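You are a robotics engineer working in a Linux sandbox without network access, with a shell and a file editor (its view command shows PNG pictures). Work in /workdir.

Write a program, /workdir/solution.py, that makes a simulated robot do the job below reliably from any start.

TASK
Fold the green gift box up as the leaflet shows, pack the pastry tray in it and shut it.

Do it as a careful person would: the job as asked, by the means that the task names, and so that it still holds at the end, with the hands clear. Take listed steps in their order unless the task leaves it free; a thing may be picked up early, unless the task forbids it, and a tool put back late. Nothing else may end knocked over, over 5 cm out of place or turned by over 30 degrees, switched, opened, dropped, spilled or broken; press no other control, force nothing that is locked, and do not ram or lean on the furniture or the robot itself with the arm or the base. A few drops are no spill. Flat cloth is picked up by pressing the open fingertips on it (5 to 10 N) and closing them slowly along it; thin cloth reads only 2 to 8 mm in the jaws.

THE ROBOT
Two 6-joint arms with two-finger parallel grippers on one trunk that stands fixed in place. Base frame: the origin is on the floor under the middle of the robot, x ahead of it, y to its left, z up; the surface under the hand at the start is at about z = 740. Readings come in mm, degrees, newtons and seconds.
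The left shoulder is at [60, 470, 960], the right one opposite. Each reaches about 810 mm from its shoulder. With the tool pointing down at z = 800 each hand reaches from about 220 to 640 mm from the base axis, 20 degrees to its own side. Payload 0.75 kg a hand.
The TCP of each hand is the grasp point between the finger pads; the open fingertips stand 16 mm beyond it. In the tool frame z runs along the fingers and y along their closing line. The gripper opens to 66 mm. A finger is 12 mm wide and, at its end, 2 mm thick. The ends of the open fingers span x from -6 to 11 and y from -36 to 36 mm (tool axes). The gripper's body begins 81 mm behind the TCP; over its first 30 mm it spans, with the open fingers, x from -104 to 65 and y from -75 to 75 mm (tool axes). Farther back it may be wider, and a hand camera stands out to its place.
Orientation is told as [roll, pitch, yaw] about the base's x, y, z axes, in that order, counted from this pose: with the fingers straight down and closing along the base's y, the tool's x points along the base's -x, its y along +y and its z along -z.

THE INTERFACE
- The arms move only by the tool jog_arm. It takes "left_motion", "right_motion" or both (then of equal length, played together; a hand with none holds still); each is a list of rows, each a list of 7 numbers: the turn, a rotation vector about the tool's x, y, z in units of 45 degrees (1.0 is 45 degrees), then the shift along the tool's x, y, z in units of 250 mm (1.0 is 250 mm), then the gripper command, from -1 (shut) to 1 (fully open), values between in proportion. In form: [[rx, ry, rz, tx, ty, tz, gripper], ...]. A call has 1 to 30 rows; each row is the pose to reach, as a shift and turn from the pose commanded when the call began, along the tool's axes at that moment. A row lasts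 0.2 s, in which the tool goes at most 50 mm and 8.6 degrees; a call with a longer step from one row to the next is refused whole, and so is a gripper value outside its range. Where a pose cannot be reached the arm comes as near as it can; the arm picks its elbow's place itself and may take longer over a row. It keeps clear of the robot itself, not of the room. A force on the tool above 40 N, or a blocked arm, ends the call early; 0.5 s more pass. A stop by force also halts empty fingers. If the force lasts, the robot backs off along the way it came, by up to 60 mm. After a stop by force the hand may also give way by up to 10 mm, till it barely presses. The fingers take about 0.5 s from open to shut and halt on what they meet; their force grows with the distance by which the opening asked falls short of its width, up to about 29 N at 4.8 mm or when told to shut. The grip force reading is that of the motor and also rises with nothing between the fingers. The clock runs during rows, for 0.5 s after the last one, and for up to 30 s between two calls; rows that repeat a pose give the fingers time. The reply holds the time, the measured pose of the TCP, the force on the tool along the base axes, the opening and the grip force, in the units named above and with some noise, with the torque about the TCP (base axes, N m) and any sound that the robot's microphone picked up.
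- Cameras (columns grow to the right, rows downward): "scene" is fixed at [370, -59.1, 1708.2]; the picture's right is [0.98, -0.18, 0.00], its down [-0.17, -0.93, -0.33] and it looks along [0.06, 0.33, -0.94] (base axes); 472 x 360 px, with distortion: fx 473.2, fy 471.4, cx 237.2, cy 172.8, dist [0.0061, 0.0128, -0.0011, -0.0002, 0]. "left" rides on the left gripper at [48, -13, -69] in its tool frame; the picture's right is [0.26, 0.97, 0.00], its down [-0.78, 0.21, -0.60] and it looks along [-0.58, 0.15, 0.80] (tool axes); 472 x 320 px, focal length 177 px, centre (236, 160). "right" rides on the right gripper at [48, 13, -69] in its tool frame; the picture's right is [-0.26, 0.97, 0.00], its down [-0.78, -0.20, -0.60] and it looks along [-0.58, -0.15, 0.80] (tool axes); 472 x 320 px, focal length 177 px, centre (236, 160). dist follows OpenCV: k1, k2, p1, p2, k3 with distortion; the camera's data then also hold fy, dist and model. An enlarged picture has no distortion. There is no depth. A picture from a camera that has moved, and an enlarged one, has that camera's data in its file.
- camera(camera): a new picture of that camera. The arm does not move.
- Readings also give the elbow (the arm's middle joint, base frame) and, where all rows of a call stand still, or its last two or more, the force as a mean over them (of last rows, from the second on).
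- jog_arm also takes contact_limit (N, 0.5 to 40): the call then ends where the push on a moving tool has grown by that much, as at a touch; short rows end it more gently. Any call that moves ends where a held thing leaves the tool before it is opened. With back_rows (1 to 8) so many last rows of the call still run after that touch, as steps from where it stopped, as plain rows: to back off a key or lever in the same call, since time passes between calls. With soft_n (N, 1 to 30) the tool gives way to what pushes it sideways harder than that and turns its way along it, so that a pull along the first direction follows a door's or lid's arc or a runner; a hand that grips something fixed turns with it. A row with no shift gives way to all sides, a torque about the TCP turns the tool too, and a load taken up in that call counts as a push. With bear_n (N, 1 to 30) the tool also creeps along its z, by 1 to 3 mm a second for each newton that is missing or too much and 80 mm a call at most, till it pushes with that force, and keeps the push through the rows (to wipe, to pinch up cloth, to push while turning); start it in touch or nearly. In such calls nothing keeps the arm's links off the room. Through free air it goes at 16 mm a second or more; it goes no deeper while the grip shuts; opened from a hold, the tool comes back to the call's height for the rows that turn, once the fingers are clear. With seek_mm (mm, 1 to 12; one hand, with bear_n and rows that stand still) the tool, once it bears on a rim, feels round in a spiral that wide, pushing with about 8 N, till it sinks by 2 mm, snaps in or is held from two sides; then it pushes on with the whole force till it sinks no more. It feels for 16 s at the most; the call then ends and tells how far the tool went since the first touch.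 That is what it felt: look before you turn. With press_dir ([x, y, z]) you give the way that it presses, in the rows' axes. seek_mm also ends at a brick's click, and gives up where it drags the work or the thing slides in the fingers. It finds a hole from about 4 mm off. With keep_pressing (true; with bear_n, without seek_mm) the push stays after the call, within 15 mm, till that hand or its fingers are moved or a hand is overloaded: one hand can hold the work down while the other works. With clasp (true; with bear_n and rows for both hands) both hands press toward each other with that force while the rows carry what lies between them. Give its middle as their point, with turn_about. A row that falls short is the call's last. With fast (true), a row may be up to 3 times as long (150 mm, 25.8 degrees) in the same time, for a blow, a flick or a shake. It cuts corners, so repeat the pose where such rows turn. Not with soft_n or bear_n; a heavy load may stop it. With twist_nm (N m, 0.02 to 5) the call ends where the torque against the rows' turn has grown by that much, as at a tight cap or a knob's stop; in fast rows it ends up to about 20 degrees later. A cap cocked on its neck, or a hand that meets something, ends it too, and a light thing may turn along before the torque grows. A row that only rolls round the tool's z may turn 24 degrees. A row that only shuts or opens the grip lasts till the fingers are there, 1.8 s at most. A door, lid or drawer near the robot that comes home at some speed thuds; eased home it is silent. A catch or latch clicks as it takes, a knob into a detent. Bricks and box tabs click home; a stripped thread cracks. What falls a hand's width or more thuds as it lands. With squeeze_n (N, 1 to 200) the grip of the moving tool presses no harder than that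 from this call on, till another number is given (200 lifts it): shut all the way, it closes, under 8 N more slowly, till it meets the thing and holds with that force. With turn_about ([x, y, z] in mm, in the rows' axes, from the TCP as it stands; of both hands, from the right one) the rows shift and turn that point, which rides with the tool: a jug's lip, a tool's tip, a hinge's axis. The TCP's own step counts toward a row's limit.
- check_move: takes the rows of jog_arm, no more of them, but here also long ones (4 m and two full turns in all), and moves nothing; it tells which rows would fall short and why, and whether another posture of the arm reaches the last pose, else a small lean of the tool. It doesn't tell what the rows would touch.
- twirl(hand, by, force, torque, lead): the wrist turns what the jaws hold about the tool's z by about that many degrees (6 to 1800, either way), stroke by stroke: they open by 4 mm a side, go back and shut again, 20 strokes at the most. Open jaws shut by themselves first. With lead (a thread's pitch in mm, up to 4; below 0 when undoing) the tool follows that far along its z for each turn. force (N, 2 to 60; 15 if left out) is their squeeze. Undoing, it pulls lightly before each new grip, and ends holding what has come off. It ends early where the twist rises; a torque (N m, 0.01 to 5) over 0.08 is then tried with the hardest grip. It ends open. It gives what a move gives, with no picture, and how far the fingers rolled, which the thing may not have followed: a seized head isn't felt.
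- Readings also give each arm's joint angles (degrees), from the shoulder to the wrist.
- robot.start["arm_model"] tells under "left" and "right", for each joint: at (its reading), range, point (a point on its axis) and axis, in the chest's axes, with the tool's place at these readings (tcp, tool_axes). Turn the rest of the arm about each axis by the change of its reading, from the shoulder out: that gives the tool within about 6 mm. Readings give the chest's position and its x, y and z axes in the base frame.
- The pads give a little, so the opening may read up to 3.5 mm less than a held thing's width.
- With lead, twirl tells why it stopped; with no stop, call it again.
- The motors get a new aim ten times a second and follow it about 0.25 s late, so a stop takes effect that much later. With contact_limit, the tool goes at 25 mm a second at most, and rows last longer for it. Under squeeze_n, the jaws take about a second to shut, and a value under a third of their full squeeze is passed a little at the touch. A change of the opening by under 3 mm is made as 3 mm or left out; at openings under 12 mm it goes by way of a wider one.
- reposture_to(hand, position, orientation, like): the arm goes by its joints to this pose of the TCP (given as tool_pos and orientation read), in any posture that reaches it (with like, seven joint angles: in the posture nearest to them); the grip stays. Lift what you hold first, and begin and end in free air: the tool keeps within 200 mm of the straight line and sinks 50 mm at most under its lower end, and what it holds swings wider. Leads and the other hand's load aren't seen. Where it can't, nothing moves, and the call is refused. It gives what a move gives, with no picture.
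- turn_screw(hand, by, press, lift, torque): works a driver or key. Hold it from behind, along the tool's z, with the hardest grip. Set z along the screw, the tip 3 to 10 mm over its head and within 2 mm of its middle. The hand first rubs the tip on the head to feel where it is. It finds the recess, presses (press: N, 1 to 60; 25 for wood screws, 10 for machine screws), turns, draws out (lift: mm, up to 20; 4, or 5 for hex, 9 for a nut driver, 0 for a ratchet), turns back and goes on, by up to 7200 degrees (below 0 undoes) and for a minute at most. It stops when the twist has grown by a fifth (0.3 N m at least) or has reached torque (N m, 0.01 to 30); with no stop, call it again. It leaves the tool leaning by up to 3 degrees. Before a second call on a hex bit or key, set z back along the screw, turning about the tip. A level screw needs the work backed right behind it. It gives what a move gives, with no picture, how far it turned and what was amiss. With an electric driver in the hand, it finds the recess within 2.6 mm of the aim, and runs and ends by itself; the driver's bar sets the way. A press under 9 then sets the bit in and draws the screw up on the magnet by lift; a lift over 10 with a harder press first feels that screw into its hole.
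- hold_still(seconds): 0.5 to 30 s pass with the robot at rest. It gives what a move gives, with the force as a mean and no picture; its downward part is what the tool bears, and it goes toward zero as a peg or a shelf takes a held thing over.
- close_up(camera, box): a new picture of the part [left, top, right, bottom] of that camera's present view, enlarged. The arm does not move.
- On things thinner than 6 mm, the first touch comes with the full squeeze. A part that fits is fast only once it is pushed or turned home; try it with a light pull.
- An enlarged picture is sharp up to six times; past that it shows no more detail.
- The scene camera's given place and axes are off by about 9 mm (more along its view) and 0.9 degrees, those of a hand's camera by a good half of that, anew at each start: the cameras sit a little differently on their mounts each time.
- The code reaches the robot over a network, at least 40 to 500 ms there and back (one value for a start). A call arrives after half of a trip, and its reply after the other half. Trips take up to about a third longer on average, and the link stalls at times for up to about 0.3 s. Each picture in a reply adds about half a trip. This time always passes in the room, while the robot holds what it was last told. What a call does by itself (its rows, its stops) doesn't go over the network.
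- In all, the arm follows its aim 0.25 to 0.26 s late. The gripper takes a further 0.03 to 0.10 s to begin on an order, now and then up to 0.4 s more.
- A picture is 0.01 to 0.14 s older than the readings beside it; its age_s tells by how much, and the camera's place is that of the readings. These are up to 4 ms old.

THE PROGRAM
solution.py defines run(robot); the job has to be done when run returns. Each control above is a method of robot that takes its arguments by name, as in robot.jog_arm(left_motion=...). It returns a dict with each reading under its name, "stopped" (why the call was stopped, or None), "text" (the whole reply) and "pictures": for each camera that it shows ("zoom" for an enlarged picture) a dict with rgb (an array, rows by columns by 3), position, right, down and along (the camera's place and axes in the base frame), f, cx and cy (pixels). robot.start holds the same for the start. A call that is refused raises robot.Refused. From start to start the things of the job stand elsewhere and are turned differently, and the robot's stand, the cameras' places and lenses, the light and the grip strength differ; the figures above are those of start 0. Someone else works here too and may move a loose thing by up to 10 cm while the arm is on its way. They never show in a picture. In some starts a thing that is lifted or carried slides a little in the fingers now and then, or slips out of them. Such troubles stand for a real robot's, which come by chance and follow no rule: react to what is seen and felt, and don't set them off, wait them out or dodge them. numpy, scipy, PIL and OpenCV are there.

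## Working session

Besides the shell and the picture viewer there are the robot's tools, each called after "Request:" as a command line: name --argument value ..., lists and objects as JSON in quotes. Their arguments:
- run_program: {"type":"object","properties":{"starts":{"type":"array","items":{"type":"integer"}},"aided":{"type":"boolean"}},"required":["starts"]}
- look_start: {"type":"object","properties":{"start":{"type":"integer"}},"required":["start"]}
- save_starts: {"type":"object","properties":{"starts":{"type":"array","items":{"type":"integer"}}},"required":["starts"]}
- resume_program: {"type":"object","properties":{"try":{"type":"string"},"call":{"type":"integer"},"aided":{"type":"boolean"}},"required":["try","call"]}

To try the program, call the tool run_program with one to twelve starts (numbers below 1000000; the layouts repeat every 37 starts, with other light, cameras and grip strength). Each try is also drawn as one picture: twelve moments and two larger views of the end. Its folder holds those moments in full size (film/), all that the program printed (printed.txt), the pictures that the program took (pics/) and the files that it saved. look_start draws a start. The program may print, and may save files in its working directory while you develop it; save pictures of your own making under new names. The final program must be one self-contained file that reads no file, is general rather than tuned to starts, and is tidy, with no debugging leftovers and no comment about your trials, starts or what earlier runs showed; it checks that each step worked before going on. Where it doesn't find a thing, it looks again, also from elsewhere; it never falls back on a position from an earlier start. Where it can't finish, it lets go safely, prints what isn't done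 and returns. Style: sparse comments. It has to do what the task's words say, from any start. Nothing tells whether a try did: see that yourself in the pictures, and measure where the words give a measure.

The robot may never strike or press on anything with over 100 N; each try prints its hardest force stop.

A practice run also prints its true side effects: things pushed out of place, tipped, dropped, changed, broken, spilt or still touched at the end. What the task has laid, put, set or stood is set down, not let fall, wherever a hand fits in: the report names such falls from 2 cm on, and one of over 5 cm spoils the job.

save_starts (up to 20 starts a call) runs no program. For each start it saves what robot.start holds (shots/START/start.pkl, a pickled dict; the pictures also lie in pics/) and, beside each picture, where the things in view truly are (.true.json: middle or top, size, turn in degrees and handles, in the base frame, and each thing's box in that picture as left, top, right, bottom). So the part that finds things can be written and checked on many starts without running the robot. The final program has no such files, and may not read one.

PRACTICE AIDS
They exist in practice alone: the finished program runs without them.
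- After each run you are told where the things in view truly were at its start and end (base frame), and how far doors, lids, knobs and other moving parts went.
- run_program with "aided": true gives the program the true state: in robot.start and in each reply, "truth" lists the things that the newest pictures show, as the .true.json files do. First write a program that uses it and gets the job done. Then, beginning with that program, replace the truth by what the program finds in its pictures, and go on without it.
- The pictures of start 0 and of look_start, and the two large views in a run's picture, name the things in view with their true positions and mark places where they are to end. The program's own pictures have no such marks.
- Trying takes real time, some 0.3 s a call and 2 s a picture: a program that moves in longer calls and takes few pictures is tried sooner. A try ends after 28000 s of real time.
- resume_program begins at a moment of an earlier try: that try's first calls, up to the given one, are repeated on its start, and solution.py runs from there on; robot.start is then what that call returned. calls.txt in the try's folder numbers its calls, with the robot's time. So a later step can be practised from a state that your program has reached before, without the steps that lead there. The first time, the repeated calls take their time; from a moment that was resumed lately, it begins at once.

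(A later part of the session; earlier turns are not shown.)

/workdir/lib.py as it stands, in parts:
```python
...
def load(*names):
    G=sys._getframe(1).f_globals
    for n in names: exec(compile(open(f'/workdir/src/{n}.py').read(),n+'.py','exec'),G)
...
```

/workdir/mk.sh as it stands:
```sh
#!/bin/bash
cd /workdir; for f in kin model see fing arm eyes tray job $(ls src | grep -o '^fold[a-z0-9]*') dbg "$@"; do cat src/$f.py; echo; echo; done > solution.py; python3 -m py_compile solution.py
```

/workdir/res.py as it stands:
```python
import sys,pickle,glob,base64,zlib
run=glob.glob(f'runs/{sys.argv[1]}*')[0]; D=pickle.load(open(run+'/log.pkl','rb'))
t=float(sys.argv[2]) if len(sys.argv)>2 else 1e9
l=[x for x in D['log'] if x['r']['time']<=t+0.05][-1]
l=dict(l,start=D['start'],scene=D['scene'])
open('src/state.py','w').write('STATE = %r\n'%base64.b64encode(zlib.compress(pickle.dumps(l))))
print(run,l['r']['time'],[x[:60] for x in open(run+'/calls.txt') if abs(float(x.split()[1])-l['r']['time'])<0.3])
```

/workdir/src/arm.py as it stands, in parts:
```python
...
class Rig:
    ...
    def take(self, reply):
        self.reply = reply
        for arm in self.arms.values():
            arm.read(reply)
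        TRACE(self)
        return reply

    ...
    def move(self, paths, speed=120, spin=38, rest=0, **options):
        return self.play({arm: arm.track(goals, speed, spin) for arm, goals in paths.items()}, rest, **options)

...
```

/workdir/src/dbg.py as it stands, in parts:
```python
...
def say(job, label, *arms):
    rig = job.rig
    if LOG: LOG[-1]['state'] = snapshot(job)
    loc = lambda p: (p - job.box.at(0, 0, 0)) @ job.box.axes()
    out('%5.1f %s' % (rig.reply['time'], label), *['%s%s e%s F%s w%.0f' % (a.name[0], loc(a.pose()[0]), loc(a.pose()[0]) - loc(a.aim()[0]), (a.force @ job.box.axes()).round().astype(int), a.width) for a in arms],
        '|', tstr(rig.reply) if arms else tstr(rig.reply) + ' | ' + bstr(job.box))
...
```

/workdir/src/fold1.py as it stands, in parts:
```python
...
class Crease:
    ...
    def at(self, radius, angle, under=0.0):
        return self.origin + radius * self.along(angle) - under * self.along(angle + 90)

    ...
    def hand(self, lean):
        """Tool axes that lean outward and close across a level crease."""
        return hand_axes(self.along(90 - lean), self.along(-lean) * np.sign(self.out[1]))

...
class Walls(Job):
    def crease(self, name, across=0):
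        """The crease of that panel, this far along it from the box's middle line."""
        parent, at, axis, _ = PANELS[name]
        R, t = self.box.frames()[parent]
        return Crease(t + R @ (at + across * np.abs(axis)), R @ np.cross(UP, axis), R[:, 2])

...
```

```bash
cd /workdir && cat src/job.py src/fold1.py
```

```text
FREE = np.zeros(3)
X, Y = np.eye(3)[:2]
NEAREST = 272
TRAY_STAND = np.array([480.0, -330.0, 90.0])


def point(x, y, height):
    return np.array([x, y, TABLE + height])


def overhang(R):
    """How far the lowest corner of a fingertip lies under its middle."""
    return 5.1 * abs(R[2, 0]) + 2 * abs(R[2, 1])


class Job:
    def __init__(self, robot):
        self.robot, self.rig = robot, Rig(robot)
        self.left, self.right = self.rig.left, self.rig.right
        self.eyes = Eyes(self.rig)
        self.box = self.tray = None

    def rest_pose(self, arm):
        return point(330, 430 * arm.side, 230), DOWN

    def withdraw(self, *arms, height=TABLE + 130):
        self.rig.travel({arm: (*self.rest_pose(arm), OPEN) for arm in arms}, height)
        for arm in arms:
            if arm.adrift:
                self.rig.place(arm, *self.rest_pose(arm))

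    def look_round(self):
        for arm in (self.left, self.right):
            self.rig.place(arm, *self.rest_pose(arm))
        self.box = self.eyes.find_blank()
        self.survey([((400, 250, 340), 0), ((270, 290, 270), 75)])
        xs = self.box.corners()[:, 0]
        self.middle = np.clip((xs.min() + xs.max()) / 2 - 30, 335, 385)
        self.far = max(xs.max() - 4, self.middle + 208)

    def survey(self, stations):
        """Look at the flat blank with both hands from these wrist places and rolls, and calibrate."""
        for (x, y, height), roll in stations:
            goals = {}
            for arm in (self.left, self.right):
                wrist = point(x, y * arm.side, height)
                back = unit(wrist - self.box.at(30, 0, 0) - 90 * arm.side * Y)
                goals[arm] = wrist - 216 * back, hand_axes(back, turn(UP, -roll * arm.side) @ Y), OPEN
            self.rig.travel(goals, rest=2)
            if not self.eyes.survey(self.box, list(goals)):
                self.withdraw(*goals)
                self.box = self.eyes.find_blank()
            say(self, 'survey', *goals)
            out('     n', len(self.eyes.sightings), len(self.eyes.fingers), 'misfit', np.abs(self.eyes.misfit).max(), self.left.errors, self.right.errors, self.eyes.errors)

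    def tray_grip(self, place, leans=range(0, 41, 4)):
        """The most upright tool axes with which the right hand can take the tray there."""
        arm, tip = self.right, point(*place[:2], 9)
        toward = np.degrees(np.arctan2(*(arm.shoulder - tip)[1::-1]))
        for lean in leans:
            options = []
            for sign in (1, -1):
                R = hand_axes(leaning(toward, lean), sign * turn(UP, place[2]) @ Y)
                postures = [arm.posture(tip + 20 * R[:, 0] * (h > 0) + h * UP, R) for h in (0, 110)]
                if all(q is not None for q in postures):
                    options.append((abs(postures[0][5]) + 9 * (tip[0] + 104 * -R[0, 0] < 200), R))
            if options:
                return min(options, key=lambda option: option[0])[1]
        raise Failed('the tray is out of reach')

    def see_tray(self):
        """Bring the open right hand over the tray and find it with that hand's camera."""
        arm = self.right
        for attempt in range(5):
            R = self.tray_grip(self.tray)
            self.rig.travel({arm: (point(*self.tray[:2], 119) + 20 * R[:, 0], R, OPEN)}, rest=2)
            place = find_tray(self.eyes.hand(arm), self.tray[:2] - 110, self.tray[:2] + 110)
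            if place is None:
                self.withdraw(arm)
                self.search_tray()
                continue
            moved, self.tray = place - self.tray, place
            if np.hypot(*moved[:2]) < 20 and abs(np.sin(np.radians(moved[2]))) < 0.2:
                return
        raise Failed('the tray could not be seen closely')

    def search_tray(self):
        bounds = [180, -520], [700, 250]
        self.tray = find_tray(self.eyes.scene(), *bounds)
        for x, y in (400, -330), (480, -150), (330, -150):
            if self.tray is None:
                self.rig.travel({self.right: (point(x, y, 200), DOWN, OPEN)}, TABLE + 200, rest=2)
                self.tray = find_tray(self.eyes.hand(self.right), *bounds)
        if self.tray is None:
            raise Failed('the tray is not in sight')

    def pick_tray(self):
        arm = self.right
        for attempt in range(4):
            self.see_tray()
            R, tip = self.tray_grip(self.tray), point(*self.tray[:2], 0)
            tip[2] += 8 + 27 * abs(R[2, 1])
            self.rig.move({arm: [(tip - 55 * R[:, 2], R), (tip - 35 * R[:, 2],)]}, rest=1)
            say(self, 'above tray', arm)
            if not self.rig.move({arm: [(tip,)]}, speed=60, rest=1) and arm.pose()[0][2] < tip[2] + 9:
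                say(self, 'at tray', arm)
                arm.grip = 0
                self.rig.move({arm: [(tip,)]}, rest=5, squeeze_n=6)
                say(self, 'gripped', arm)
                if 47 < arm.width < 60:
                    self.rig.move({arm: [(tip + 45 * UP,)]}, speed=70)
                    say(self, 'lifted', arm)
                    if arm.width > 47:
                        return
            self.rig.move({arm: [(None, None, OPEN), (arm.aim()[0] + 60 * UP,)]}, squeeze_n=200)
        raise Failed('the tray could not be picked up')

    def clear_tray(self):
        """Stand the tray beside the room that the folding needs."""
        arm = self.right
        self.withdraw(self.left, arm)
        self.search_tray()
        if self.tray[0] > 450 and self.tray[1] < -310:
            return
        self.pick_tray()
        R, tip = self.tray_grip(TRAY_STAND), point(*TRAY_STAND[:2], 8)
        self.rig.travel({arm: (tip + 15 * UP, R)}, TABLE + 55)
        self.rig.move({arm: [(tip - 1.5 * UP,)]}, speed=30, rest=1)
        say(self, 'set down', arm)
        self.rig.move({arm: [(None, None, OPEN)]}, rest=2, squeeze_n=200)
        self.rig.move({arm: [(tip + 70 * UP,)]})
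        self.tray = TRAY_STAND.copy()
        self.withdraw(arm)

    def place_of_box(self):
        return np.array([self.box.state[k] for k in ('x', 'y', 'yaw')])

    def near(self, goal, gap, angle):
        off = self.place_of_box() - goal
        return np.hypot(*off[:2]) < gap and abs(off[2]) < angle

    def pressing(self, arm, spots, path):
        """Fingertip poses that follow the first of these spots which the arm can reach all along the blank's path."""
        for spot in spots:
            tips = [point(x, y, CARD) + turn(UP, yaw) @ [*spot, 0] for x, y, yaw in path]
            for lean in (10, 20, 30, 38):
                R = hand_axes(leaning((80 + lean) * arm.side, lean), Y)
                if min(tip[0] for tip in tips) > NEAREST and all(
                        arm.posture(tip, R) is not None for tip in [tips[0] + 60 * UP, *tips[::3], tips[-1] + 50 * UP]):
                    return [(tip + overhang(R) * UP, R) for tip in tips]
        return None

    def slide(self, goal, spots):
        """Press a fingertip of each given hand on the blank and slide it, clear of the far limit."""
        start = self.place_of_box()
        corners = (self.box.corners() - self.box.at(0, 0, 0)) @ self.box.axes()
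        depth = lambda yaw: (corners @ turn(UP, yaw)[0]).max()
        path = np.linspace(start, goal, 6 + int(abs(goal[2] - start[2]) / 5))
        path[1:, 0] = [min(x, self.far - depth(yaw)) for x, _, yaw in path[1:]]
        paths = {arm: self.pressing(arm, choices, path) for arm, choices in spots.items()}
        if None in paths.values():
            return False
        self.rig.travel({arm: (path[0][0] + 15 * UP, path[0][1], 0) for arm, path in paths.items()}, TABLE + 60)
        self.rig.move({arm: [path[0], (None, None, None, -9 * UP)] for arm, path in paths.items()}, speed=40)
        say(self, 'pressed', *paths)
        self.rig.move({arm: path[1:] for arm, path in paths.items()}, speed=80, rest=1)
        say(self, 'slid', *paths)
        self.rig.move({arm: [(None, None, None, FREE), (path[-1][0] + 50 * UP,)] for arm, path in paths.items()})
        self.withdraw(*paths)
        return True

    def lay_out(self):
        """Slide the blank between the arms, its front to the right one, and calibrate there."""
        goal = np.array([self.middle, 0, 90])
        for attempt in range(8):
            self.box = self.eyes.find_blank()
            self.box.fit([self.eyes.scene(self.box.corners())], ['x', 'y', 'yaw'], [20, 20, 6], [16, 10, 6, 4, 3])
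            say(self, 'blank')
            x, y, yaw = self.place_of_box()
            if self.near(goal, 22, 10):
                return self.survey([((330, 200, 300), 90), ((420, 230, 270), 10), ((290, 260, 230), 120)])
            pair = {self.left: [(150, 100), (170, 40), (78, 108), (0, 120), (100, 0)],
                    self.right: [(0, -170), (0, -120), (-78, -108), (-75, 0), (78, -108)]}
            strokes = np.clip(goal[2] + 3 - yaw, [-125, -70, -35], [125, 70, 35])
            if abs(y) > 70 or not any(self.slide([*goal[:2], yaw + stroke], pair) for stroke in strokes):
                self.slide([*goal[:2], yaw], {self.left if y > -40 else self.right: [(u, 0) for u in (30, 80, 140, -70)]})
        raise Failed('the blank could not be laid out')
WALL, LID, TUCK = 55.0, 99.7, 48.7


class Crease:
    """A crease: a point on it, the way in which its panel lies when flat and the way in which it folds."""

    def __init__(self, origin, out, up):
        self.origin, self.out, self.up = origin, out, up

    def along(self, angle):
        return np.cos(np.radians(angle)) * self.out + np.sin(np.radians(angle)) * self.up

    def at(self, radius, angle, under=0.0):
        return self.origin + radius * self.along(angle) - under * self.along(angle + 90)

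    def angle_of(self, place, under=0.0):
        out, up = np.array([self.out, self.up]) @ (place - self.origin)
        return (np.degrees(np.arctan2(up, out) + under / np.hypot(out, up)) + 90) % 360 - 90

    def hand(self, lean):
        """Tool axes that lean outward and close across a level crease."""
        return hand_axes(self.along(90 - lean), self.along(-lean) * np.sign(self.out[1]))

    def finger(self, place, lean, width=OPEN):
        """The goal that brings the inner edge of the outer fingertip to the place."""
        return place - width / 2 * self.along(-lean), self.hand(lean), width


class Walls(Job):
    def crease(self, name, across=0):
        """The crease of that panel, this far along it from the box's middle line."""
        parent, at, axis, _ = PANELS[name]
        R, t = self.box.frames()[parent]
        return Crease(t + R @ (at + across * np.abs(axis)), R @ np.cross(UP, axis), R[:, 2])

    def look(self, names, spread, arms, scene=True):
        views = [self.eyes.hand(arm) for arm in arms] + ([self.eyes.scene(self.box.corners())] if scene else [])
        keep_views(self, views, names)
        count, doubt = self.box.fit(views, ['x', 'y', 'yaw'] + names, [8, 8, 3] + [spread] * len(names), [16, 10, 6, 4, 3])
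        say(self, 'look %d %s' % (count, np.array(list(doubt.values()))))

    def hold(self, holder, spot, R, worker, goal, height=TABLE + 60):
        """Press the holder's fingertips on the base while the worker takes its place."""
        tip = self.box.at(*spot, CARD)
        self.rig.travel({holder: (tip + 15 * UP, R, 0), worker: goal}, height)
        self.rig.move({holder: [(tip + overhang(R) * UP,), (None, None, None, -14 * UP)]}, speed=40)
        say(self, 'holding', holder)

    def unhold(self, holder, aside=0):
        tip, R = holder.aim()
        tip = tip - 70 * R[:, 2]
        self.rig.move({holder: [(None, None, None, FREE), (tip,), (tip + aside * holder.side * Y,)]})

    def pry(self, worker, crease, length, angle=40, heft=3):
        """Slide a finger along the table against the flat panel's edge, lift the edge by friction and let go."""
        edge = lambda a, gap=0: crease.finger(crease.at(length + gap, a, 0.9), 10)
        force = lambda a, lift: -8 * crease.along(a) + lift * crease.along(a + 90)
        self.rig.move({worker: [edge(8, 6)]})
        self.rig.move({worker: [edge(0, 4), (None, None, None, -10 * UP), (*edge(0), force(0, -3), 0.8)]}, speed=30)
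        say(self, 'bearing', worker)
        length -= 1 + 1.3 * np.clip((worker.aim()[0] - worker.pose()[0]) @ crease.out, -3, 6)
        self.rig.move({worker: [(*edge(0), force(0, -3), 0.3), (*edge(0), force(0, 0), 0.3), (*edge(3), force(3, heft / 3), 0.6)]
                       + [(*edge(a), force(a, heft)) for a in np.linspace(10, angle, 4)]}, speed=80, rest=1)
        say(self, 'pried', worker)
        self.rig.move({worker: [(*edge(angle - 10, 18), FREE)]})

    def overbend(self, arm, goal, angle_of, target):
        """Fold on till the hand's place tells the target angle, and wait there for the crease to set."""
        aim = target
        for _ in range(4):
            self.rig.move({arm: [goal(aim)]}, speed=30, rest=3)
            short = target - angle_of()
            say(self, 'over %.0f %.0f' % (aim, angle_of()), arm)
            if short < 1.5:
                break
            aim += min(short, 6)
        self.rig.take(self.robot.hold_still(seconds=4))
        say(self, 'held %.0f' % angle_of(), arm)

    def raise_front(self):
        worker, holder = self.right, self.left
        crease = self.crease('front', -28)
        self.hold(holder, (16, -28), crease.hand(-33), worker, crease.finger(crease.at(62, 0) + 25 * UP, 10))
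        self.pry(worker, crease, WALL)
        self.box.state['front'] = 12
        self.rig.move({worker: [(crease.at(75, 25), crease.hand(40), 0)]}, rest=1)
        self.look(['front'], 10, [worker, holder])
        self.fold_front()

    def fold_front(self):
        worker, holder = self.right, self.left
        crease = self.crease('front', -28)
        goal = lambda a: (crease.at(np.interp(a, [20, 70], [52, 44]), a, 3.3), None, None,
                          np.interp(a, [0, 20, 130, 150], [1, 3, 5, 10]) * crease.along(a + 90))
        self.rig.move({worker: [(crease.at(64, 0) + UP, crease.hand(40)), (crease.at(52, 0),)]}, speed=40)
        self.rig.move({worker: [goal(a) for a in np.linspace(8, 135, 9)]}, speed=60)
        self.overbend(worker, goal, lambda: crease.angle_of(worker.pose()[0], 3.3), 153)
        self.rig.move({worker: [goal(130), goal(110), (goal(85)[0], None, None, FREE), (crease.at(110, 45),)]}, speed=80, rest=1)
        self.box.state.update({'front': 89, 'left front ear': -20, 'right front ear': -20})
        self.look(['front', 'left front ear', 'right front ear'], 10, [worker, holder])
        self.unhold(holder)

    def raise_back(self):
        worker, holder = self.left, self.right
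        crease = self.crease('tuck')
        R = hand_axes(leaning(-112, 40), Y)
        self.hold(holder, (150, 0), R, worker, crease.finger(crease.at(56, 0) + 25 * UP, 10), TABLE + 75)
        self.pry(worker, crease, TUCK)
        self.box.state['tuck'] = 12
        self.rig.move({worker: [crease.finger(crease.at(70, 25), 50, 40)]}, rest=1)
        self.unhold(holder)
        self.hold(holder, (-11, 0), crease.hand(-22), worker, worker.aim(), TABLE + 20)
        self.look(['tuck'], 10, [worker])
        if self.box.state['tuck'] < 6:
            raise Failed('tuck')
        self.fold_back()

    def fold_back(self):
        worker, holder = self.left, self.right
        back, tuck = self.crease('back'), self.crease('tuck')
        on_lid = lambda wall, lid, depth: back.at(WALL, wall) + depth * back.along(lid)
        self.rig.move({worker: [tuck.finger(tuck.at(TUCK + 9, 0) + UP, 50, 40), tuck.finger(tuck.at(TUCK - 6, 0) + UP / 2, 50, 40)]}, speed=40)
        say(self, 'under', worker)
        lift = [on_lid(wall, lid, LID) + (TUCK - depth) * back.along(flap) - 2 * UP
                for wall, lid, flap, depth in [(0, 0, 14, 8), (6, 11, 27, 12), (14, 25, 42, 20), (23, 40, 55, 38)]]
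        self.rig.move({worker: [back.finger(place, 50, 40) for place in lift + [on_lid(23, 40, 84) - 2 * UP]]}, speed=60)
        say(self, 'deep', worker)
        self.rig.move({worker: [(on_lid(23, 40, 84), None, 0)]}, speed=40, rest=2)
        say(self, 'pinched', worker)

        def goal(wall):
            lid = np.interp(wall, [23, 90, 155], [40, 55, 71])
            return on_lid(wall, lid, 84), back.hand(90 - lid), 0, -np.interp(wall, [23, 70, 130, 150], [1, 5, 5, 10]) * back.along(lid)

        for part in ([35, 50, 65], [80, 95], [110, 125, 135]):
            self.rig.move({worker: [goal(a) for a in part]}, speed=50)
            say(self, 'fold', worker)
        self.overbend(worker, goal, lambda: back.angle_of(worker.pose()[0] + 84 * worker.pose()[1][:, 2]), 157)
        self.rig.move({worker: [goal(130), goal(110), (on_lid(96, 78, 84), back.hand(12), 0, FREE)]}, speed=60, rest=3)
        say(self, 'eased', worker)
        self.rig.move({worker: [(on_lid(90, 60, 84), back.hand(30)), (None, None, 40), (on_lid(90, 60, 175),)]}, speed=90, rest=1)
        say(self, 'off', worker)
        self.box.state.update({'back': 88, 'lid': -32, 'left back ear': -26, 'right back ear': -26})
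        self.look(['back', 'lid', 'tuck', 'left back ear', 'right back ear'], 10, [worker, holder])
        self.unhold(holder)
```

```bash
cd /workdir && cat src/fold2.py src/fold9.py src/dbg.py src/e.py; ls runs; ls; ls start0/pics
```

```text
class Sides(Walls):
    def turn_box(self, goal):
        """Take the box by its front wall and slide it round."""
        arm = self.right

        def grip(place):
            axes = turn(UP, place[2])
            return point(*place[:2], 0) + axes @ [-53, 45, 32], hand_axes(UP, axes[:, 0])

        path = [grip(place) for place in np.linspace(self.place_of_box(), goal, 10)]
        self.rig.travel({arm: (path[0][0] + 45 * UP, path[0][1], 40), self.left: self.rest_pose(self.left)})
        self.rig.move({arm: [path[0], (None, None, 0)]}, speed=80, rest=2)
        say(self, 'gripped', arm)
        self.rig.move({arm: path[1:]}, speed=80, spin=30, rest=1)
        say(self, 'turned', arm)
        self.rig.move({arm: [(None, None, 40), (None, None, None, None, 0.3), (path[-1][0] + 60 * UP,)]})
        self.box.state.update(zip(('x', 'y', 'yaw'), goal))
        self.withdraw(arm)
        self.look(['front', 'back', 'lid'], 4, [arm, self.left])

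    def crew(self, side):
        """The hand that works on this side of the box, and the one that holds the box."""
        return (self.right, self.left) if side == 'left' else (self.left, self.right)

    def ear_goal(self, side, wall, angle, radius=38):
        crease = self.crease(f'{side} {wall} ear', 68.5 * (1 if wall == 'back' else -1))
        outward = SIDES[side] * self.box.axes()[:, 1]
        back = UP + np.interp(angle, [20, 110], [1, 0.58]) * outward + np.interp(angle, [70, 130], [0, 0.45]) * crease.up
        R = hand_axes(back, Y)
        push = crease.along(angle + 90)
        tip = crease.at(radius, angle, CARD / 2 + 5.1 * abs(R[:, 0] @ push) + 2 * abs(R[:, 1] @ push))
        return np.r_[tip[:2], TABLE + np.interp(angle, [60, 150], [18, 10])], R, 0, 1.3 * push * (angle > -10)

    def fold_ears(self, side):
        worker, holder = self.crew(side)
        outward = SIDES[side] * self.box.axes()[:, 1]
        for wall in 'front', 'back':
            name = f'{side} {wall} ear'
            tip, R = self.ear_goal(side, wall, self.box.state[name] - 30)[:2]
            start = tip + 25 * outward + 20 * UP, R, 0
            if wall == 'front':
                self.hold(holder, (-12, -40 * SIDES[side]), self.crease(side + ' outer').hand(-20), worker, start, TABLE + 85)
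            else:
                self.rig.move({worker: [(start[0] + 15 * outward, R)]})
            self.rig.move({worker: [(tip + 20 * outward,), (tip,)]}, speed=80)
            say(self, 'behind', worker)
            for part in ([0, 20, 40, 60, 80], [100, 120, 135, 148]):
                self.rig.move({worker: [self.ear_goal(side, wall, a) for a in part]}, speed=60)
                say(self, 'swept', worker)
            self.rig.take(self.robot.hold_still(seconds=3))
            say(self, 'held', worker)
            tip, R = self.ear_goal(side, wall, 60)[:2]
            self.rig.move({worker: [self.ear_goal(side, wall, a) for a in (130, 110, 90)]
                           + [(tip, R, 0, FREE), (tip + 45 * outward + 20 * UP,)]}, speed=80)
            self.box.state[name] = 85
            say(self, 'left', worker)
        self.look(['front', 'back', 'lid', f'{side} front ear', f'{side} back ear'], 8, [worker, holder])

    def roll_side(self, side):
        worker, holder = self.crew(side)
        top = self.crease(side + ' top', -18)
        top.origin += 3.4 * top.out
        self.rig.travel({worker: top.finger(top.at(63, 0) + 25 * UP, 10)}, TABLE + 60)
        self.pry(worker, top, 56.1, 55, 1)
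        self.box.state[side + ' top'] = 8
        outer = self.crease(side + ' outer')
        self.rig.move({worker: [(outer.at(135, 0) + 25 * UP, outer.hand(50), 0)]}, rest=1)
        self.look([side + ' top'], 5, [worker])
        outer = self.crease(side + ' outer')

        def goal(wall, fold, radius, lean=None, width=None):
            inner = outer.at(55.1, wall) + 6.8 * outer.along(wall + fold / 2) + radius * outer.along(wall + fold)
            inner -= CARD / 2 * outer.along(wall + fold + 90)
            if lean is None:
                gap = outer.at(55.1 - radius, wall, CARD / 2) - inner
                lean, width = -np.degrees(np.arctan2(gap @ UP, gap @ outer.out)), np.linalg.norm(gap)
            return inner + (width / 2 + 2 * (fold < 80)) * outer.along(-lean), outer.hand(lean), width

        self.rig.move({worker: [(outer.at(124, 0) + UP,), (outer.at(107, 0) + UP / 2,)]}, speed=40)
        say(self, 'under', worker)
        for part in ([(0, 18, 45, 50, 0), (12, 25, 38, 50, 0), (30, 35, 33, 52, 25)], [(50, 50, 34, 55, 48), (65, 70, 35, 55, 58)],
                     [(80, 90, 35, 52, 58)], [(90, 110, 35)], [(90, 135, 35)], [(90, 155, 35)]):
            self.rig.move({worker: [goal(*g) for g in part]}, speed=60)
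            say(self, 'roll %s' % (part[-1],), worker)
        self.unhold(holder, 30)
        self.rig.move({worker: [goal(90, 170, 35), goal(90, 180, 35), (None, None, 0)]}, speed=40, rest=3)
        say(self, 'pinched', worker)
        self.rig.move({worker: [(None, None, 30), (None, None, None, None, 0.4)]})
        say(self, 'opened', worker)
        self.rig.move({worker: [(worker.aim()[0] + 70 * UP,)]})
        self.box.state.update({side + ' outer': 90, side + ' top': 90, f'{side} front ear': 90, f'{side} back ear': 90})
        self.withdraw(worker, holder)
        self.look(['front', 'back', 'lid', side + ' outer', side + ' top'], 8, [worker, holder])
class Folding(Sides):
    pass
import pickle, time, copy, traceback, base64, zlib
np.set_printoptions(precision=1, suppress=True, linewidth=220)
LOG = []
JOB = []
SHORT = {'left wall top': 'Lt', 'right wall top': 'Rt', 'right inner wall': 'Ri', 'right outer wall': 'Ro', 'left inner wall': 'Li', 'left outer wall': 'Lo',
         'right front ear': 'RFe', 'right back ear': 'RBe', 'left front ear': 'LFe', 'left back ear': 'LBe', 'front wall': 'F', 'back wall': 'B', 'lid': 'lid',
         'tuck flap': 'tuck', 'left lid wing': 'Lw', 'right lid wing': 'Rw'}
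def truth(reply):
    return {t['name'].replace('green gift box ', ''): t for t in reply.get('truth') or []}
def tstr(reply):
    T = truth(reply)
    s = ''
    if 'green gift box' in T:
        b = T['green gift box']; s = 'box %d,%d,%d y%d t%d' % (*b['centre'], b['yaw'] + 90, b['tilt'])
    if 'pastry tray' in T:
        b = T['pastry tray']; s += ' tray %d,%d,%d y%d t%d' % (*b['centre'], b['yaw'], b['tilt'])
    return s + ' ' + ' '.join('%s=%.0f' % (v, T[k]['now']) for k, v in SHORT.items() if k in T and abs(T[k]['now']) > 0.5)
PLAIN = (np.ndarray, list, tuple, dict, float, int, str, type(None), np.floating)
def snapshot(job):
    keep = lambda o, skip=(): copy.deepcopy({k: v for k, v in vars(o).items() if isinstance(v, PLAIN) and k not in skip})
    return dict(arms={a.name: keep(a) for a in (job.left, job.right)}, job=keep(job), box=job.box and dict(job.box.state),
                eyes=keep(job.eyes, ('sightings', 'fingers', 'misfit', 'views')))
def TRACE(rig):
    r = rig.reply
    LOG.append(dict(r={k: v for k, v in r.items() if k != 'pictures'}, state=snapshot(JOB[0])))
    extra = [l for l in r['text'].split('\n') if 'joints allow' not in l and not l.startswith(('left_', 'right_', 'time', 'chest', 'stop', 'camera', 'picture'))]
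    if extra or r['stopped']: out('   !!', (r['stopped'] or '')[:90], [e.replace('approached as far as the arm can', '')[:150] for e in extra])
OUT = open('log.txt', 'w')
def out(*a):
    print(*a, file=OUT); OUT.flush()
def bstr(box):
    s = box.state
    short = lambda k: SHORT.get(k.replace('top', 'inner') + ' wall') or SHORT.get(k) or SHORT.get(k + ' flap') or SHORT.get(k.replace('wing', 'lid wing')) or k
    return 'est %.1f,%.1f y%.1f ' % (s['x'], s['y'], s['yaw']) + ' '.join('%s=%.0f' % (short(k), v) for k, v in s.items() if k not in ('x', 'y', 'z', 'yaw') and abs(v) > 0.5)
def say(job, label, *arms):
    rig = job.rig
    if LOG: LOG[-1]['state'] = snapshot(job)
    loc = lambda p: (p - job.box.at(0, 0, 0)) @ job.box.axes()
    out('%5.1f %s' % (rig.reply['time'], label), *['%s%s e%s F%s w%.0f' % (a.name[0], loc(a.pose()[0]), loc(a.pose()[0]) - loc(a.aim()[0]), (a.force @ job.box.axes()).round().astype(int), a.width) for a in arms],
        '|', tstr(rig.reply) if arms else tstr(rig.reply) + ' | ' + bstr(job.box))
def begin(robot):
    st = pickle.loads(zlib.decompress(base64.b64decode(STATE))) if 'STATE' in globals() else None
    if st:
        for k, v in {**st['start'], **st['r']}.items(): robot.start.setdefault(k, v)
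        robot.start['arm_model'] = st['start']['arm_model']
        robot.start['pictures'] = {k: dict(st['scene'], rgb=np.zeros((360, 472, 3), np.uint8)) for k in ('scene', 'left', 'right')}
    job = Folding(robot); JOB.append(job)
    if st:
        s = st['state']
        for a in (job.left, job.right): vars(a).update(s['arms'][a.name])
        vars(job).update(s['job']); vars(job.eyes).update(s['eyes'])
        job.box = Box(0, 0, 0, TABLE); job.box.state.update(s['box'])
    return job
VIEWS = []
def keep_views(job, views, names):
    VIEWS.append(dict(t=job.rig.reply['time'], names=names, state=dict(job.box.state), truth=truth(job.rig.reply),
                      views=[dict(rgb=v.rgb.astype(np.uint8), position=v.p, right=v.R[:, 0], down=v.R[:, 1], along=v.R[:, 2], f=v.f[0], fy=v.f[1], cx=v.c[0], cy=v.c[1]) for v in views]))
def run(robot):
    job = begin(robot)
    try:
        script(job)
    except Exception:
        out(traceback.format_exc()[-900:])
    finally:
        pickle.dump(VIEWS, open('views.pkl', 'wb'))
        scene = {k: v for k, v in robot.start['pictures']['scene'].items() if k != 'rgb'}
        pickle.dump(dict(start={k: v for k, v in robot.start.items() if k not in ('pictures', 'truth')}, scene=scene, log=LOG), open('log.pkl', 'wb'))
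def script(job):
    job.look(['front'], 10, [job.right, job.left])
    job.fold_front()
    job.raise_back()
    job.turn_box([380, 0, 180])
    job.fold_ears('right')
    job.unhold(job.right)
    job.fold_ears('left')
    job.roll_side('left')
003_start1
004_start1
005_start1
006_start1
007_start1
008_start1
009_start1
010_start1
011_start1
012_start1
013_start3
014_start3
015_start3
016_start3
017_start3
018_start3
019_start3
020_start3
021_start3
022_start3
023_start3
024_start3
025_start3
026_start3
027_start3
028_start3
029_start3
030_start3
031_start3
032_start3
033_start3
034_start3
__pycache__
an1.py
an2.py
an3.py
an4.py
cal1.py
cal2.py
f1.py
f2.py
geo.py
lg
lib.py
mk.sh
mont.py
outl.py
pics
rect.py
res.py
runs
shots
solution.py
src
start0
t1.py
t2.py
t3.py
top.py
v
000_left.json
000_left.png
000_right.json
000_right.png
000_scene.json
000_scene.png
```

```bash
cd /workdir && ls runs/034_start3 runs/033_start3 v pics | head -100; ./lg 1 120
```

```text
pics:

runs/033_start3:
calls.txt
film
film.png
log.pkl
log.txt
pics
printed.txt
solution.py
views.pkl

runs/034_start3:
calls.txt
film
film.png
log.pkl
log.txt
pics
printed.txt
solution.py
views.pkl

v:
a.png
cal1.pkl
rect.npy
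sc0.png
sc1.png
== runs/034_start3
 92.4 look 398 [0.3 0.2 0.1 0.3] | box 360,13,741 y88 t0 F=11 | est 355.5,10.0 y88.2 F=12
 98.9 over 153 150 r[-13.7 -29.5  26.7] e[ 0.1 -1.5  2.5] F[-13   5  12] w0 | box 361,14,741 y89 t0 RFe=-26 LFe=-26 F=146
100.2 over 156 153 r[-12.4 -29.5  24.6] e[ 0.4 -1.5  2.2] F[-10   5  13] w0 | box 361,14,741 y89 t0 RFe=-40 LFe=-40 F=150
104.8 held 155 r[-11.4 -29.6  23.3] e[ 1.3 -1.6  0.9] F[-9  3 10] w0 | box 361,14,741 y89 t0 RFe=-48 LFe=-48 F=152
107.7 look 454 [0.3 0.2 0.1 0.5 2.  1.5] | box 361,14,741 y89 t0 RFe=-23 LFe=-23 F=88 | est 356.1,10.2 y88.4 F=90 LFe=-24 RFe=-24
114.8 holding r[149.6   3.2   4.5] e[-0.4  3.2 -0.7] F[-2  0 12] w0 | box 360,12,742 y89 t0 F=88
118.0 bearing l[219.3   0.3   5.9] e[-3.1  0.3 -0.2] F[11  7  6] w66 | box 360,11,742 y89 t0 F=88
120.3 pried l[211.6  -0.8  31.1] e[ 3.8 -0.8 -3.3] F[12  1 -4] w66 | box 360,10,742 y88 t0 F=88 tuck=32
129.0 holding r[-13.2   0.6   2.2] e[-2.2  0.6 -1.1] F[ 1 -1 14] w0 | box 360,12,741 y88 t0 RFe=-23 LFe=-23 F=80 tuck=10
129.0 look 321 [0.3 0.2 0.1 2.4] | box 360,12,741 y88 t0 RFe=-23 LFe=-23 F=80 tuck=10 | est 355.4,8.4 y88.3 F=90 tuck=15 LFe=-24 RFe=-24
131.1 under l[236.3  -1.1  18.1] e[ 0.3 -1.1  1. ] F[2 5 4] w40 | box 360,12,741 y88 t0 RFe=-23 LFe=-23 F=80 tuck=10
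134.1 deep l[167.3  -6.9  89.2] e[13.7 -6.9 -0.9] F[14  8  9] w40 | box 360,10,741 y88 t0 Lo=1 RFe=-23 LFe=-23 F=80 B=9 lid=31 tuck=12
135.6 pinched l[170.6  -3.4  76. ] e[ 4.1 -3.4 -0.8] F[ 1 -3  4] w2 | box 360,10,741 y88 t0 Lo=1 RFe=-23 LFe=-23 F=80 B=16 lid=25 tuck=5
137.4 fold l[139.3  -2.9 110.3] e[ 9.9 -2.9 -4.7] F[11  4 -2] w3 | box 360,10,741 y88 t0 Lo=1 RFe=-23 LFe=-23 F=80 B=34 lid=27 tuck=-4
138.8 fold l[103.6  -2.4 122. ] e[10.2 -2.4 -3.9] F[16  9  7] w6 | box 360,10,741 y88 t0 Lo=1 RFe=-23 LFe=-23 F=80 B=34 lid=50 tuck=-21
140.4 fold l[ 56.6  -1.5 110.9] e[ 9.9 -1.5 -6.1] F[16  8  4] w10 | box 360,10,741 y88 t0 Lo=1 RFe=-23 LFe=-23 F=80 B=29 lid=86 tuck=-42
142.4 over 157 164 l[39.9 -1.4 91.7] e[ 11.7  -1.4 -10.5] F[16  5  4] w10 | box 360,10,741 y88 t0 Lo=1 RFe=-23 LFe=-23 F=80 B=21 lid=109 tuck=-52
147.0 held 165 l[39.2 -1.4 91.5] e[ 11.   -1.4 -10.7] F[12  5  4] w10 | box 360,10,741 y88 t0 Lo=1 RFe=-23 LFe=-23 F=80 B=21 lid=109 tuck=-54
149.6 eased l[ 69.7  -1.8 133.3] e[ 6.5 -1.8 -4.9] F[11  8 -5] w3 | box 360,10,742 y88 t0 Lo=1 RFe=-23 LFe=-23 F=80 B=45 lid=56 tuck=-30
152.5 off l[138.7  -0.3 207. ] e[-0.3 -0.3 -0.8] F[-1  0 -5] w40 | box 360,10,741 y88 t0 Lo=1 RFe=-23 LFe=-23 F=80 B=18 lid=61 tuck=-25
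152.5 look 171 [ 0.5  0.3  0.1  2.1  3.6  2.2 10.   2.8] | box 360,10,741 y88 t0 Lo=1 RFe=-23 LFe=-23 F=80 B=18 lid=61 tuck=-25 | est 355.9,6.6 y87.8 F=90 B=85 lid=-41 tuck=20 LFe=-24 LBe=-26 RFe=-24 RBe=-23
159.7 gripped r[-54.6  44.2  31.4] e[-1.6 -0.8 -0.6] F[-3  1  3] w2 | box 361,6,741 y88 t0 RFe=-23 LFe=-23 F=90 B=17 lid=60
163.7 turned r[-46.8 -80.2  37.1] e[ 1.8 -1.2  5.1] F[-11   9   1] w2 | box 387,5,745 y180 t3 RFe=-23 LFe=-23 F=87 B=17 lid=60
169.1 look 409 [0.2 0.2 0.1 0.4 1.5 2.2] | box 387,5,741 y180 t0 RFe=-23 LFe=-23 | est 382.7,1.5 y180.0 F=88 B=83 lid=-43 tuck=20 LFe=-24 LBe=-26 RFe=-24 RBe=-23
174.9 holding r[-11.7  40.5   2.2] e[ 0.3  0.5 -1.1] F[ 0 -1 13] w0 | box 387,5,741 y180 t0 RFe=-23 LFe=-23 F=87 B=17 lid=60
176.0 behind l[ -87.3 -102.4   20.4] e[-1.2  0.3  2.4] F[ 8 -6  4] w0 | box 387,5,741 y180 t0 RFe=-23 LFe=-23 F=87 B=17 lid=60
178.2 swept l[-14.7 -94.2  16.5] e[0.7 1.2 0.3] F[-6  3 -7] w0 | box 387,5,741 y180 t0 RFe=80 LFe=-23 F=90 B=17
179.7 swept l[-30.8 -54.7  14.1] e[-3.7  1.2  3.9] F[ 5 -5  5] w0 | box 387,5,741 y180 t0 RFe=153 LFe=-23 F=82 B=17 lid=60
183.3 held l[-31.5 -53.9  14.2] e[-4.4  2.   4.1] F[ 4 -6  5] w0 | box 387,4,741 y180 t0 RFe=154 LFe=-23 F=82 B=17 lid=60
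185.4 left l[ -21.7 -153.    37. ] e[ 0.2  0.6 -1. ] F[-6  5 -6] w0 | box 387,4,741 y180 t0 RFe=87 LFe=-23 F=82 B=17 lid=60
188.4 behind l[  86.6 -103.3   19.3] e[-0.3  0.2  1.3] F[ 3 -6  4] w0 | box 387,4,741 y180 t0 RFe=87 LFe=-23 F=82 B=17 lid=60
190.6 swept l[ 16.7 -93.   19.6] e[-0.4  2.3  3.4] F[ 5 -5  2] w0 | box 387,4,741 y180 t0 RFe=87 LFe=-23 F=82 B=17
192.0 swept l[ 33.3 -51.8  13.5] e[4.5 3.9 3.3] F[ 8 -7  3] w0 | box 387,4,741 y180 t0 RFe=88 LFe=-23 F=82 B=17 lid=60
195.6 held l[ 33.4 -50.9  13.5] e[4.6 4.8 3.3] F[ 6 -6  2] w0 | box 387,4,741 y180 t0 RFe=87 LFe=-23 F=82 B=17 lid=60
197.7 left l[  24.2 -153.4   38. ] e[ 0.7  0.2 -0. ] F[-5  5 -6] w0 | box 387,4,741 y180 t0 RFe=78 LFe=-23 F=82 B=17
197.7 look 286 [0.3 0.2 0.1 0.5 2.1 3.1 4.5 8. ] | box 387,4,741 y180 t0 RFe=78 LFe=-23 F=82 B=17 | est 382.4,1.2 y180.1 F=82 B=85 lid=-46 tuck=20 LFe=-24 LBe=-26 RFe=83 RBe=85
204.7 holding l[-10.9 -41.5   2.9] e[ 1.1 -1.5 -0.4] F[ 2 -3 15] w0 | box 387,4,741 y180 t0 RFe=78 LFe=-23 F=82 B=17 lid=60
205.8 behind r[-89.4 103.3  20.4] e[-1.9  0.3  2.4] F[7 4 4] w0 | box 387,4,741 y180 t0 RFe=78 LFe=-23 F=82 B=17 lid=60
208.0 swept r[-16.9  94.7  16.3] e[ 0.7 -0.7  0.1] F[-7 -3 -7] w0 | box 387,4,741 y180 t0 RFe=77 LFe=80 F=88 B=17
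209.4 swept r[-33.   53.7  15.1] e[-3.7 -2.1  5. ] F[6 5 5] w0 | box 387,4,741 y180 t0 RFe=77 LFe=157 F=82 B=17 lid=60
212.9 held r[-33.6  53.3  15.3] e[-4.3 -2.4  5.1] F[4 4 4] w0 | box 387,4,741 y180 t0 RFe=77 LFe=158 F=81 B=17 lid=60
215.1 left r[-23.5 153.8  37.3] e[ 0.5  0.2 -0.7] F[-6 -4 -6] w0 | box 387,4,741 y180 t0 RFe=77 LFe=90 F=81 B=17 lid=60
218.2 behind r[ 85.1 100.5  19.4] e[-2.2 -1.4  1.4] F[3 4 5] w0 | box 387,4,741 y180 t0 RFe=77 LFe=90 F=81 B=17 lid=60
220.4 swept r[15.3 93.3 19.7] e[-1.1 -2.   3.5] F[6 4 2] w0 | box 387,4,741 y180 t0 RFe=77 LFe=90 F=81 B=17
221.8 swept r[30.7 52.5 13.3] e[ 2.6 -3.2  3.2] F[7 7 3] w0 | box 387,4,741 y180 t0 RFe=77 LFe=93 F=84 B=17 lid=60
225.4 held r[30.9 52.2 13.4] e[ 2.8 -3.5  3.2] F[6 5 3] w0 | box 387,4,741 y180 t0 RFe=77 LFe=93 F=84 B=17 lid=60
227.6 left r[ 23.8 153.8  37.8] e[ 1.   0.3 -0.2] F[-4 -5 -5] w0 | box 387,4,741 y180 t0 RFe=77 LFe=80 F=84 B=17
227.6 look 235 [0.3 0.2 0.1 0.5 1.9 2.8 5.6 8. ] | box 387,4,741 y180 t0 RFe=77 LFe=80 F=84 B=17 | est 381.8,0.9 y180.0 F=84 B=87 lid=-48 tuck=20 LFe=84 LBe=85 RFe=83 RBe=85
233.1 bearing r[-18.2 169.4   5.4] e[-0.2 -0.9 -0.7] F[ 5 13  5] w66 | box 386,4,741 y180 t0 RFe=77 LFe=80 F=84 B=17 lid=60
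235.9 pried r[-17.9 143.1  48.6] e[ 0.1 -2.8 -2.1] F[-1  3 -4] w66 | box 387,6,741 y180 t0 Lt=16 Li=42 Lo=1 RFe=77 LFe=80 F=84 B=17
239.0 look 304 [0.2 0.3 0.1 0.2] | box 387,5,741 y180 t0 Lt=3 Li=17 RFe=77 LFe=80 F=84 B=17 lid=60 | est 381.8,2.1 y180.1 F=84 B=87 lid=-48 tuck=20 LFe=84 LBe=85 Li=10 RFe=83 RBe=85
241.0 under r[ -2.8 195.5   3.5] e[-2.8  0.3  1.7] F[4 2 5] w0 | box 387,5,741 y180 t0 Lt=3 Li=17 RFe=77 LFe=80 F=84 B=17 lid=60
242.8 roll (30, 35, 33, 52, 25) r[ -2.1 168.9  50.5] e[-2.1  4.3 -1.3] F[ 1  5 -6] w25 | box 387,5,741 y180 t0 Lt=15 Li=38 Lo=18 RFe=77 LFe=80 F=84 B=17 lid=60
244.7 roll (65, 70, 35, 55, 58) r[ -4.4 104.6  60.6] e[-4.4  0.4  2.4] F[7 4 4] w58 | box 387,5,741 y180 t0 Lt=11 Li=30 Lo=78 RFe=77 LFe=87 F=84 B=17
245.8 roll (80, 90, 35, 52, 58) r[-4.8 79.  50.1] e[-4.8  1.5  4.4] F[5 7 5] w58 | box 387,5,741 y180 t0 Lt=23 Li=41 Lo=92 RFe=77 LFe=108 F=83 B=17
247.0 roll (90, 110, 35) r[-4.9 68.9 40.5] e[-4.9 -0.5  5. ] F[4 5 3] w49 | box 387,5,741 y180 t0 Lt=55 Li=44 Lo=92 RFe=77 LFe=105 F=83 B=17
248.1 roll (90, 135, 35) r[-5.7 73.4 33.2] e[-5.7  0.5  4.9] F[5 6 3] w34 | box 387,5,741 y180 t0 Lt=82 Li=46 Lo=91 RFe=77 LFe=96 F=83 B=17
249.6 roll (90, 155, 35) r[-5.7 78.1 28.8] e[-5.7  0.6  4.8] F[3 7 5] w23 | box 387,6,741 y180 t0 Lt=89 Li=63 Lo=89 RFe=77 LFe=90 F=83 B=17
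253.8 pinched r[-4.  79.3 30.2] e[-4.  -5.5  8.8] F[6 6 5] w16 | box 386,8,742 y180 t0 Lt=90 Li=73 Lo=89 RFe=77 LFe=89 F=84 B=17
255.1 opened r[-4.3 80.6 28.2] e[-4.3 -4.2  6.8] F[2 3 4] w30 | box 387,3,741 y180 t0 Lt=86 Li=62 Lo=88 RFe=77 LFe=89 F=84 B=17
259.6 look 4 [5.2 5.5 2.1 6.  4.6 7.  8.  8. ] | box 428,-22,742 y176 t0 Lt=51 Rt=1 Li=37 Lo=49 RFe=77 RBe=1 LFe=87 tuck=-25 | est 384.1,2.9 y179.6 F=82 B=88 lid=-47 tuck=20 LFe=90 LBe=90 Lo=90 Li=90 RFe=83 RBe=85
```

View /workdir/start0/pics/000_scene.png

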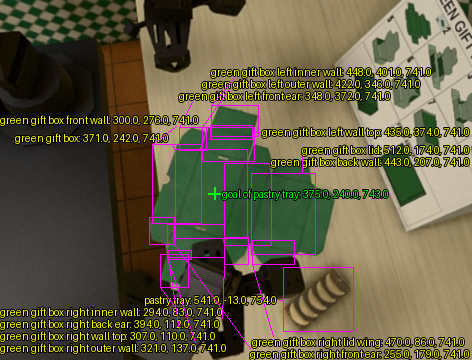

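```bash
cd /workdir && python3 - <<'E'
import pickle
D=pickle.load(open('runs/034_start3/log.pkl','rb'))
l=[x for x in D['log'] if x['r']['time']<=253.85][-1]
for t in l['r']['truth']:
    if 'left' in t['name'] or t['name']=='green gift box' or 'tuck' in t['name'] or 'lid' in t['name']: print(t)
print(l['r']['text'])
E
python3 res.py 034 249.6; python3 res.py 034 248.1;  python3 res.py 034 241.0; tail -5 runs/034_start3/printed.txt
```

```text
{'name': 'green gift box', 'centre': [386.0, 8.0, 742.0], 'size': [176.0, 103.0, 3.0], 'yaw': 90.0, 'tilt': 0, 'foot_top_z': [740.0, 743.0]}
{'name': 'green gift box left wall top', 'centre': [386.0, -78.0, 797.0], 'moves': 'turns', 'axis': [-1.0, 0.0, 0.0], 'pivot': [386.0, -82.0, 797.0], 'now': 90.2, 'shut_open': [90.0, 0.0]}
{'name': 'green gift box left inner wall', 'centre': [386.0, -67.0, 771.0], 'handles': [[386.0, -61.0, 753.0]], 'moves': 'turns', 'axis': [-1.0, 0.0, 0.0], 'pivot': [386.0, -75.0, 797.0], 'now': 73.0, 'shut_open': [90.0, 0.0]}
{'name': 'green gift box left outer wall', 'centre': [386.0, -81.0, 769.0], 'moves': 'turns', 'axis': [-1.0, 0.0, 0.0], 'pivot': [386.0, -81.0, 742.0], 'now': 88.8, 'shut_open': [90.0, 0.0]}
{'name': 'green gift box left front ear', 'centre': [418.0, -77.0, 770.0], 'handles': [[401.0, -78.0, 768.0]], 'moves': 'turns', 'axis': [-0.11, 0.0, -0.99], 'pivot': [441.0, -77.0, 770.0], 'now': 89.2, 'shut_open': [90.0, 0.0]}
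{'name': 'green gift box left back ear', 'centre': [310.0, -100.0, 749.0], 'handles': [[313.0, -117.0, 748.0]], 'moves': 'turns', 'axis': [-0.96, 0.0, 0.29], 'pivot': [308.0, -77.0, 750.0], 'now': 0.3, 'shut_open': [90.0, 0.0]}
{'name': 'green gift box left lid wing', 'centre': [270.0, -89.0, 807.0], 'handles': [[268.0, -107.0, 817.0]], 'moves': 'turns', 'axis': [-0.23, 0.0, 0.97], 'pivot': [271.0, -69.0, 805.0], 'now': 0.1, 'shut_open': [90.0, 0.0]}
time: 253.8
left_tool_pos: [398.8, 101.6, 821.8]
left_orientation: [-18.3, -2.0, -2.6]
left_wrist_force: [7.1, -7.2, -2.8]
left_mean force: [6.9, -7.01, -3.05]
left_torque: [0.11, 0.07, 0.07]
left_gripper_width: 0.0
left_grasp_force: 25.9
left_joint angles: [42.4, 31.7, 0.0, 93.5, 18.8, 43.0, 26.9]
left_elbow: [214.1, 329.9, 1183.9]
right_tool_pos: [389.9, -67.4, 787.7]
right_orientation: [2.4, -2.9, -0.8]
right_wrist_force: [-5.8, -6.1, 4.7]
right_mean force: [-4.91, -6.16, 3.98]
right_torque: [0.69, 0.03, 0.0]
right_gripper_width: 16.2
right_grasp_force: 29.3
right_joint angles: [50.9, 43.2, 0.0, 77.1, -0.9, 56.1, 52.1]
right_elbow: [217.1, -277.3, 1137.7]
right joints allow a turn about the tool's z of: [120.0, -220.0]
chest position: [-0.1, 0.0, 960.1]
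chest axes: [[1.0, 0.0, 0.0], [0.0, 1.0, 0.0], [0.0, 0.0, 1.0]]
runs/034_start3 249.6 ['153 249.6 s jog_arm\n']
runs/034_start3 248.1 ['152 248.1 s jog_arm\n']
runs/034_start3 241.0 ['147 241.0 s jog_arm\n']
```

```bash
cd /workdir && python3 res.py 034 249.6 && cat > src/e.py <<'E'
def script(job):
    w, h = job.right, job.left
    outer = job.crease('left outer')
    P = lambda v, z: job.box.at(0, v, z)
    R = outer.hand(0)
    job.rig.move({w: [(P(68, 24), outer.hand(8), 50)]}, speed=40, rest=1)
    say(job, 'wide', w)
    job.rig.move({w: [(P(64, 14), outer.hand(5), 56)]}, speed=30, rest=1)
    say(job, 'low', w)
    job.rig.move({w: [(P(72, 9), outer.hand(3), 36)]}, speed=30, rest=1)
    say(job, 'mid', w)
    job.rig.move({w: [(P(77, 9), R, 24)]}, speed=30, rest=1)
    say(job, 'mid', w)
    job.rig.move({w: [(P(82, 9), R, 0)]}, speed=30, rest=5)
    say(job, 'shut', w)
    job.rig.take(job.robot.hold_still(seconds=2))
    say(job, 'held', w)
    job.robot.camera(camera='left'); job.robot.camera(camera='right')
    for k in (3, 6, 9):
        job.rig.move({w: [(P(84, 9 + k), R, 0)]}, speed=30, rest=2)
        say(job, 'up', w)
    job.rig.move({w: [(P(84, 9), R, 0)]}, speed=30, rest=2)
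    say(job, 'down', w)
    job.rig.move({w: [(None, None, 30)]}, speed=30, rest=3)
    say(job, 'open', w)
    job.robot.camera(camera='left')
E
./mk.sh state e
```

```text
runs/034_start3 249.6 ['153 249.6 s jog_arm\n']
```

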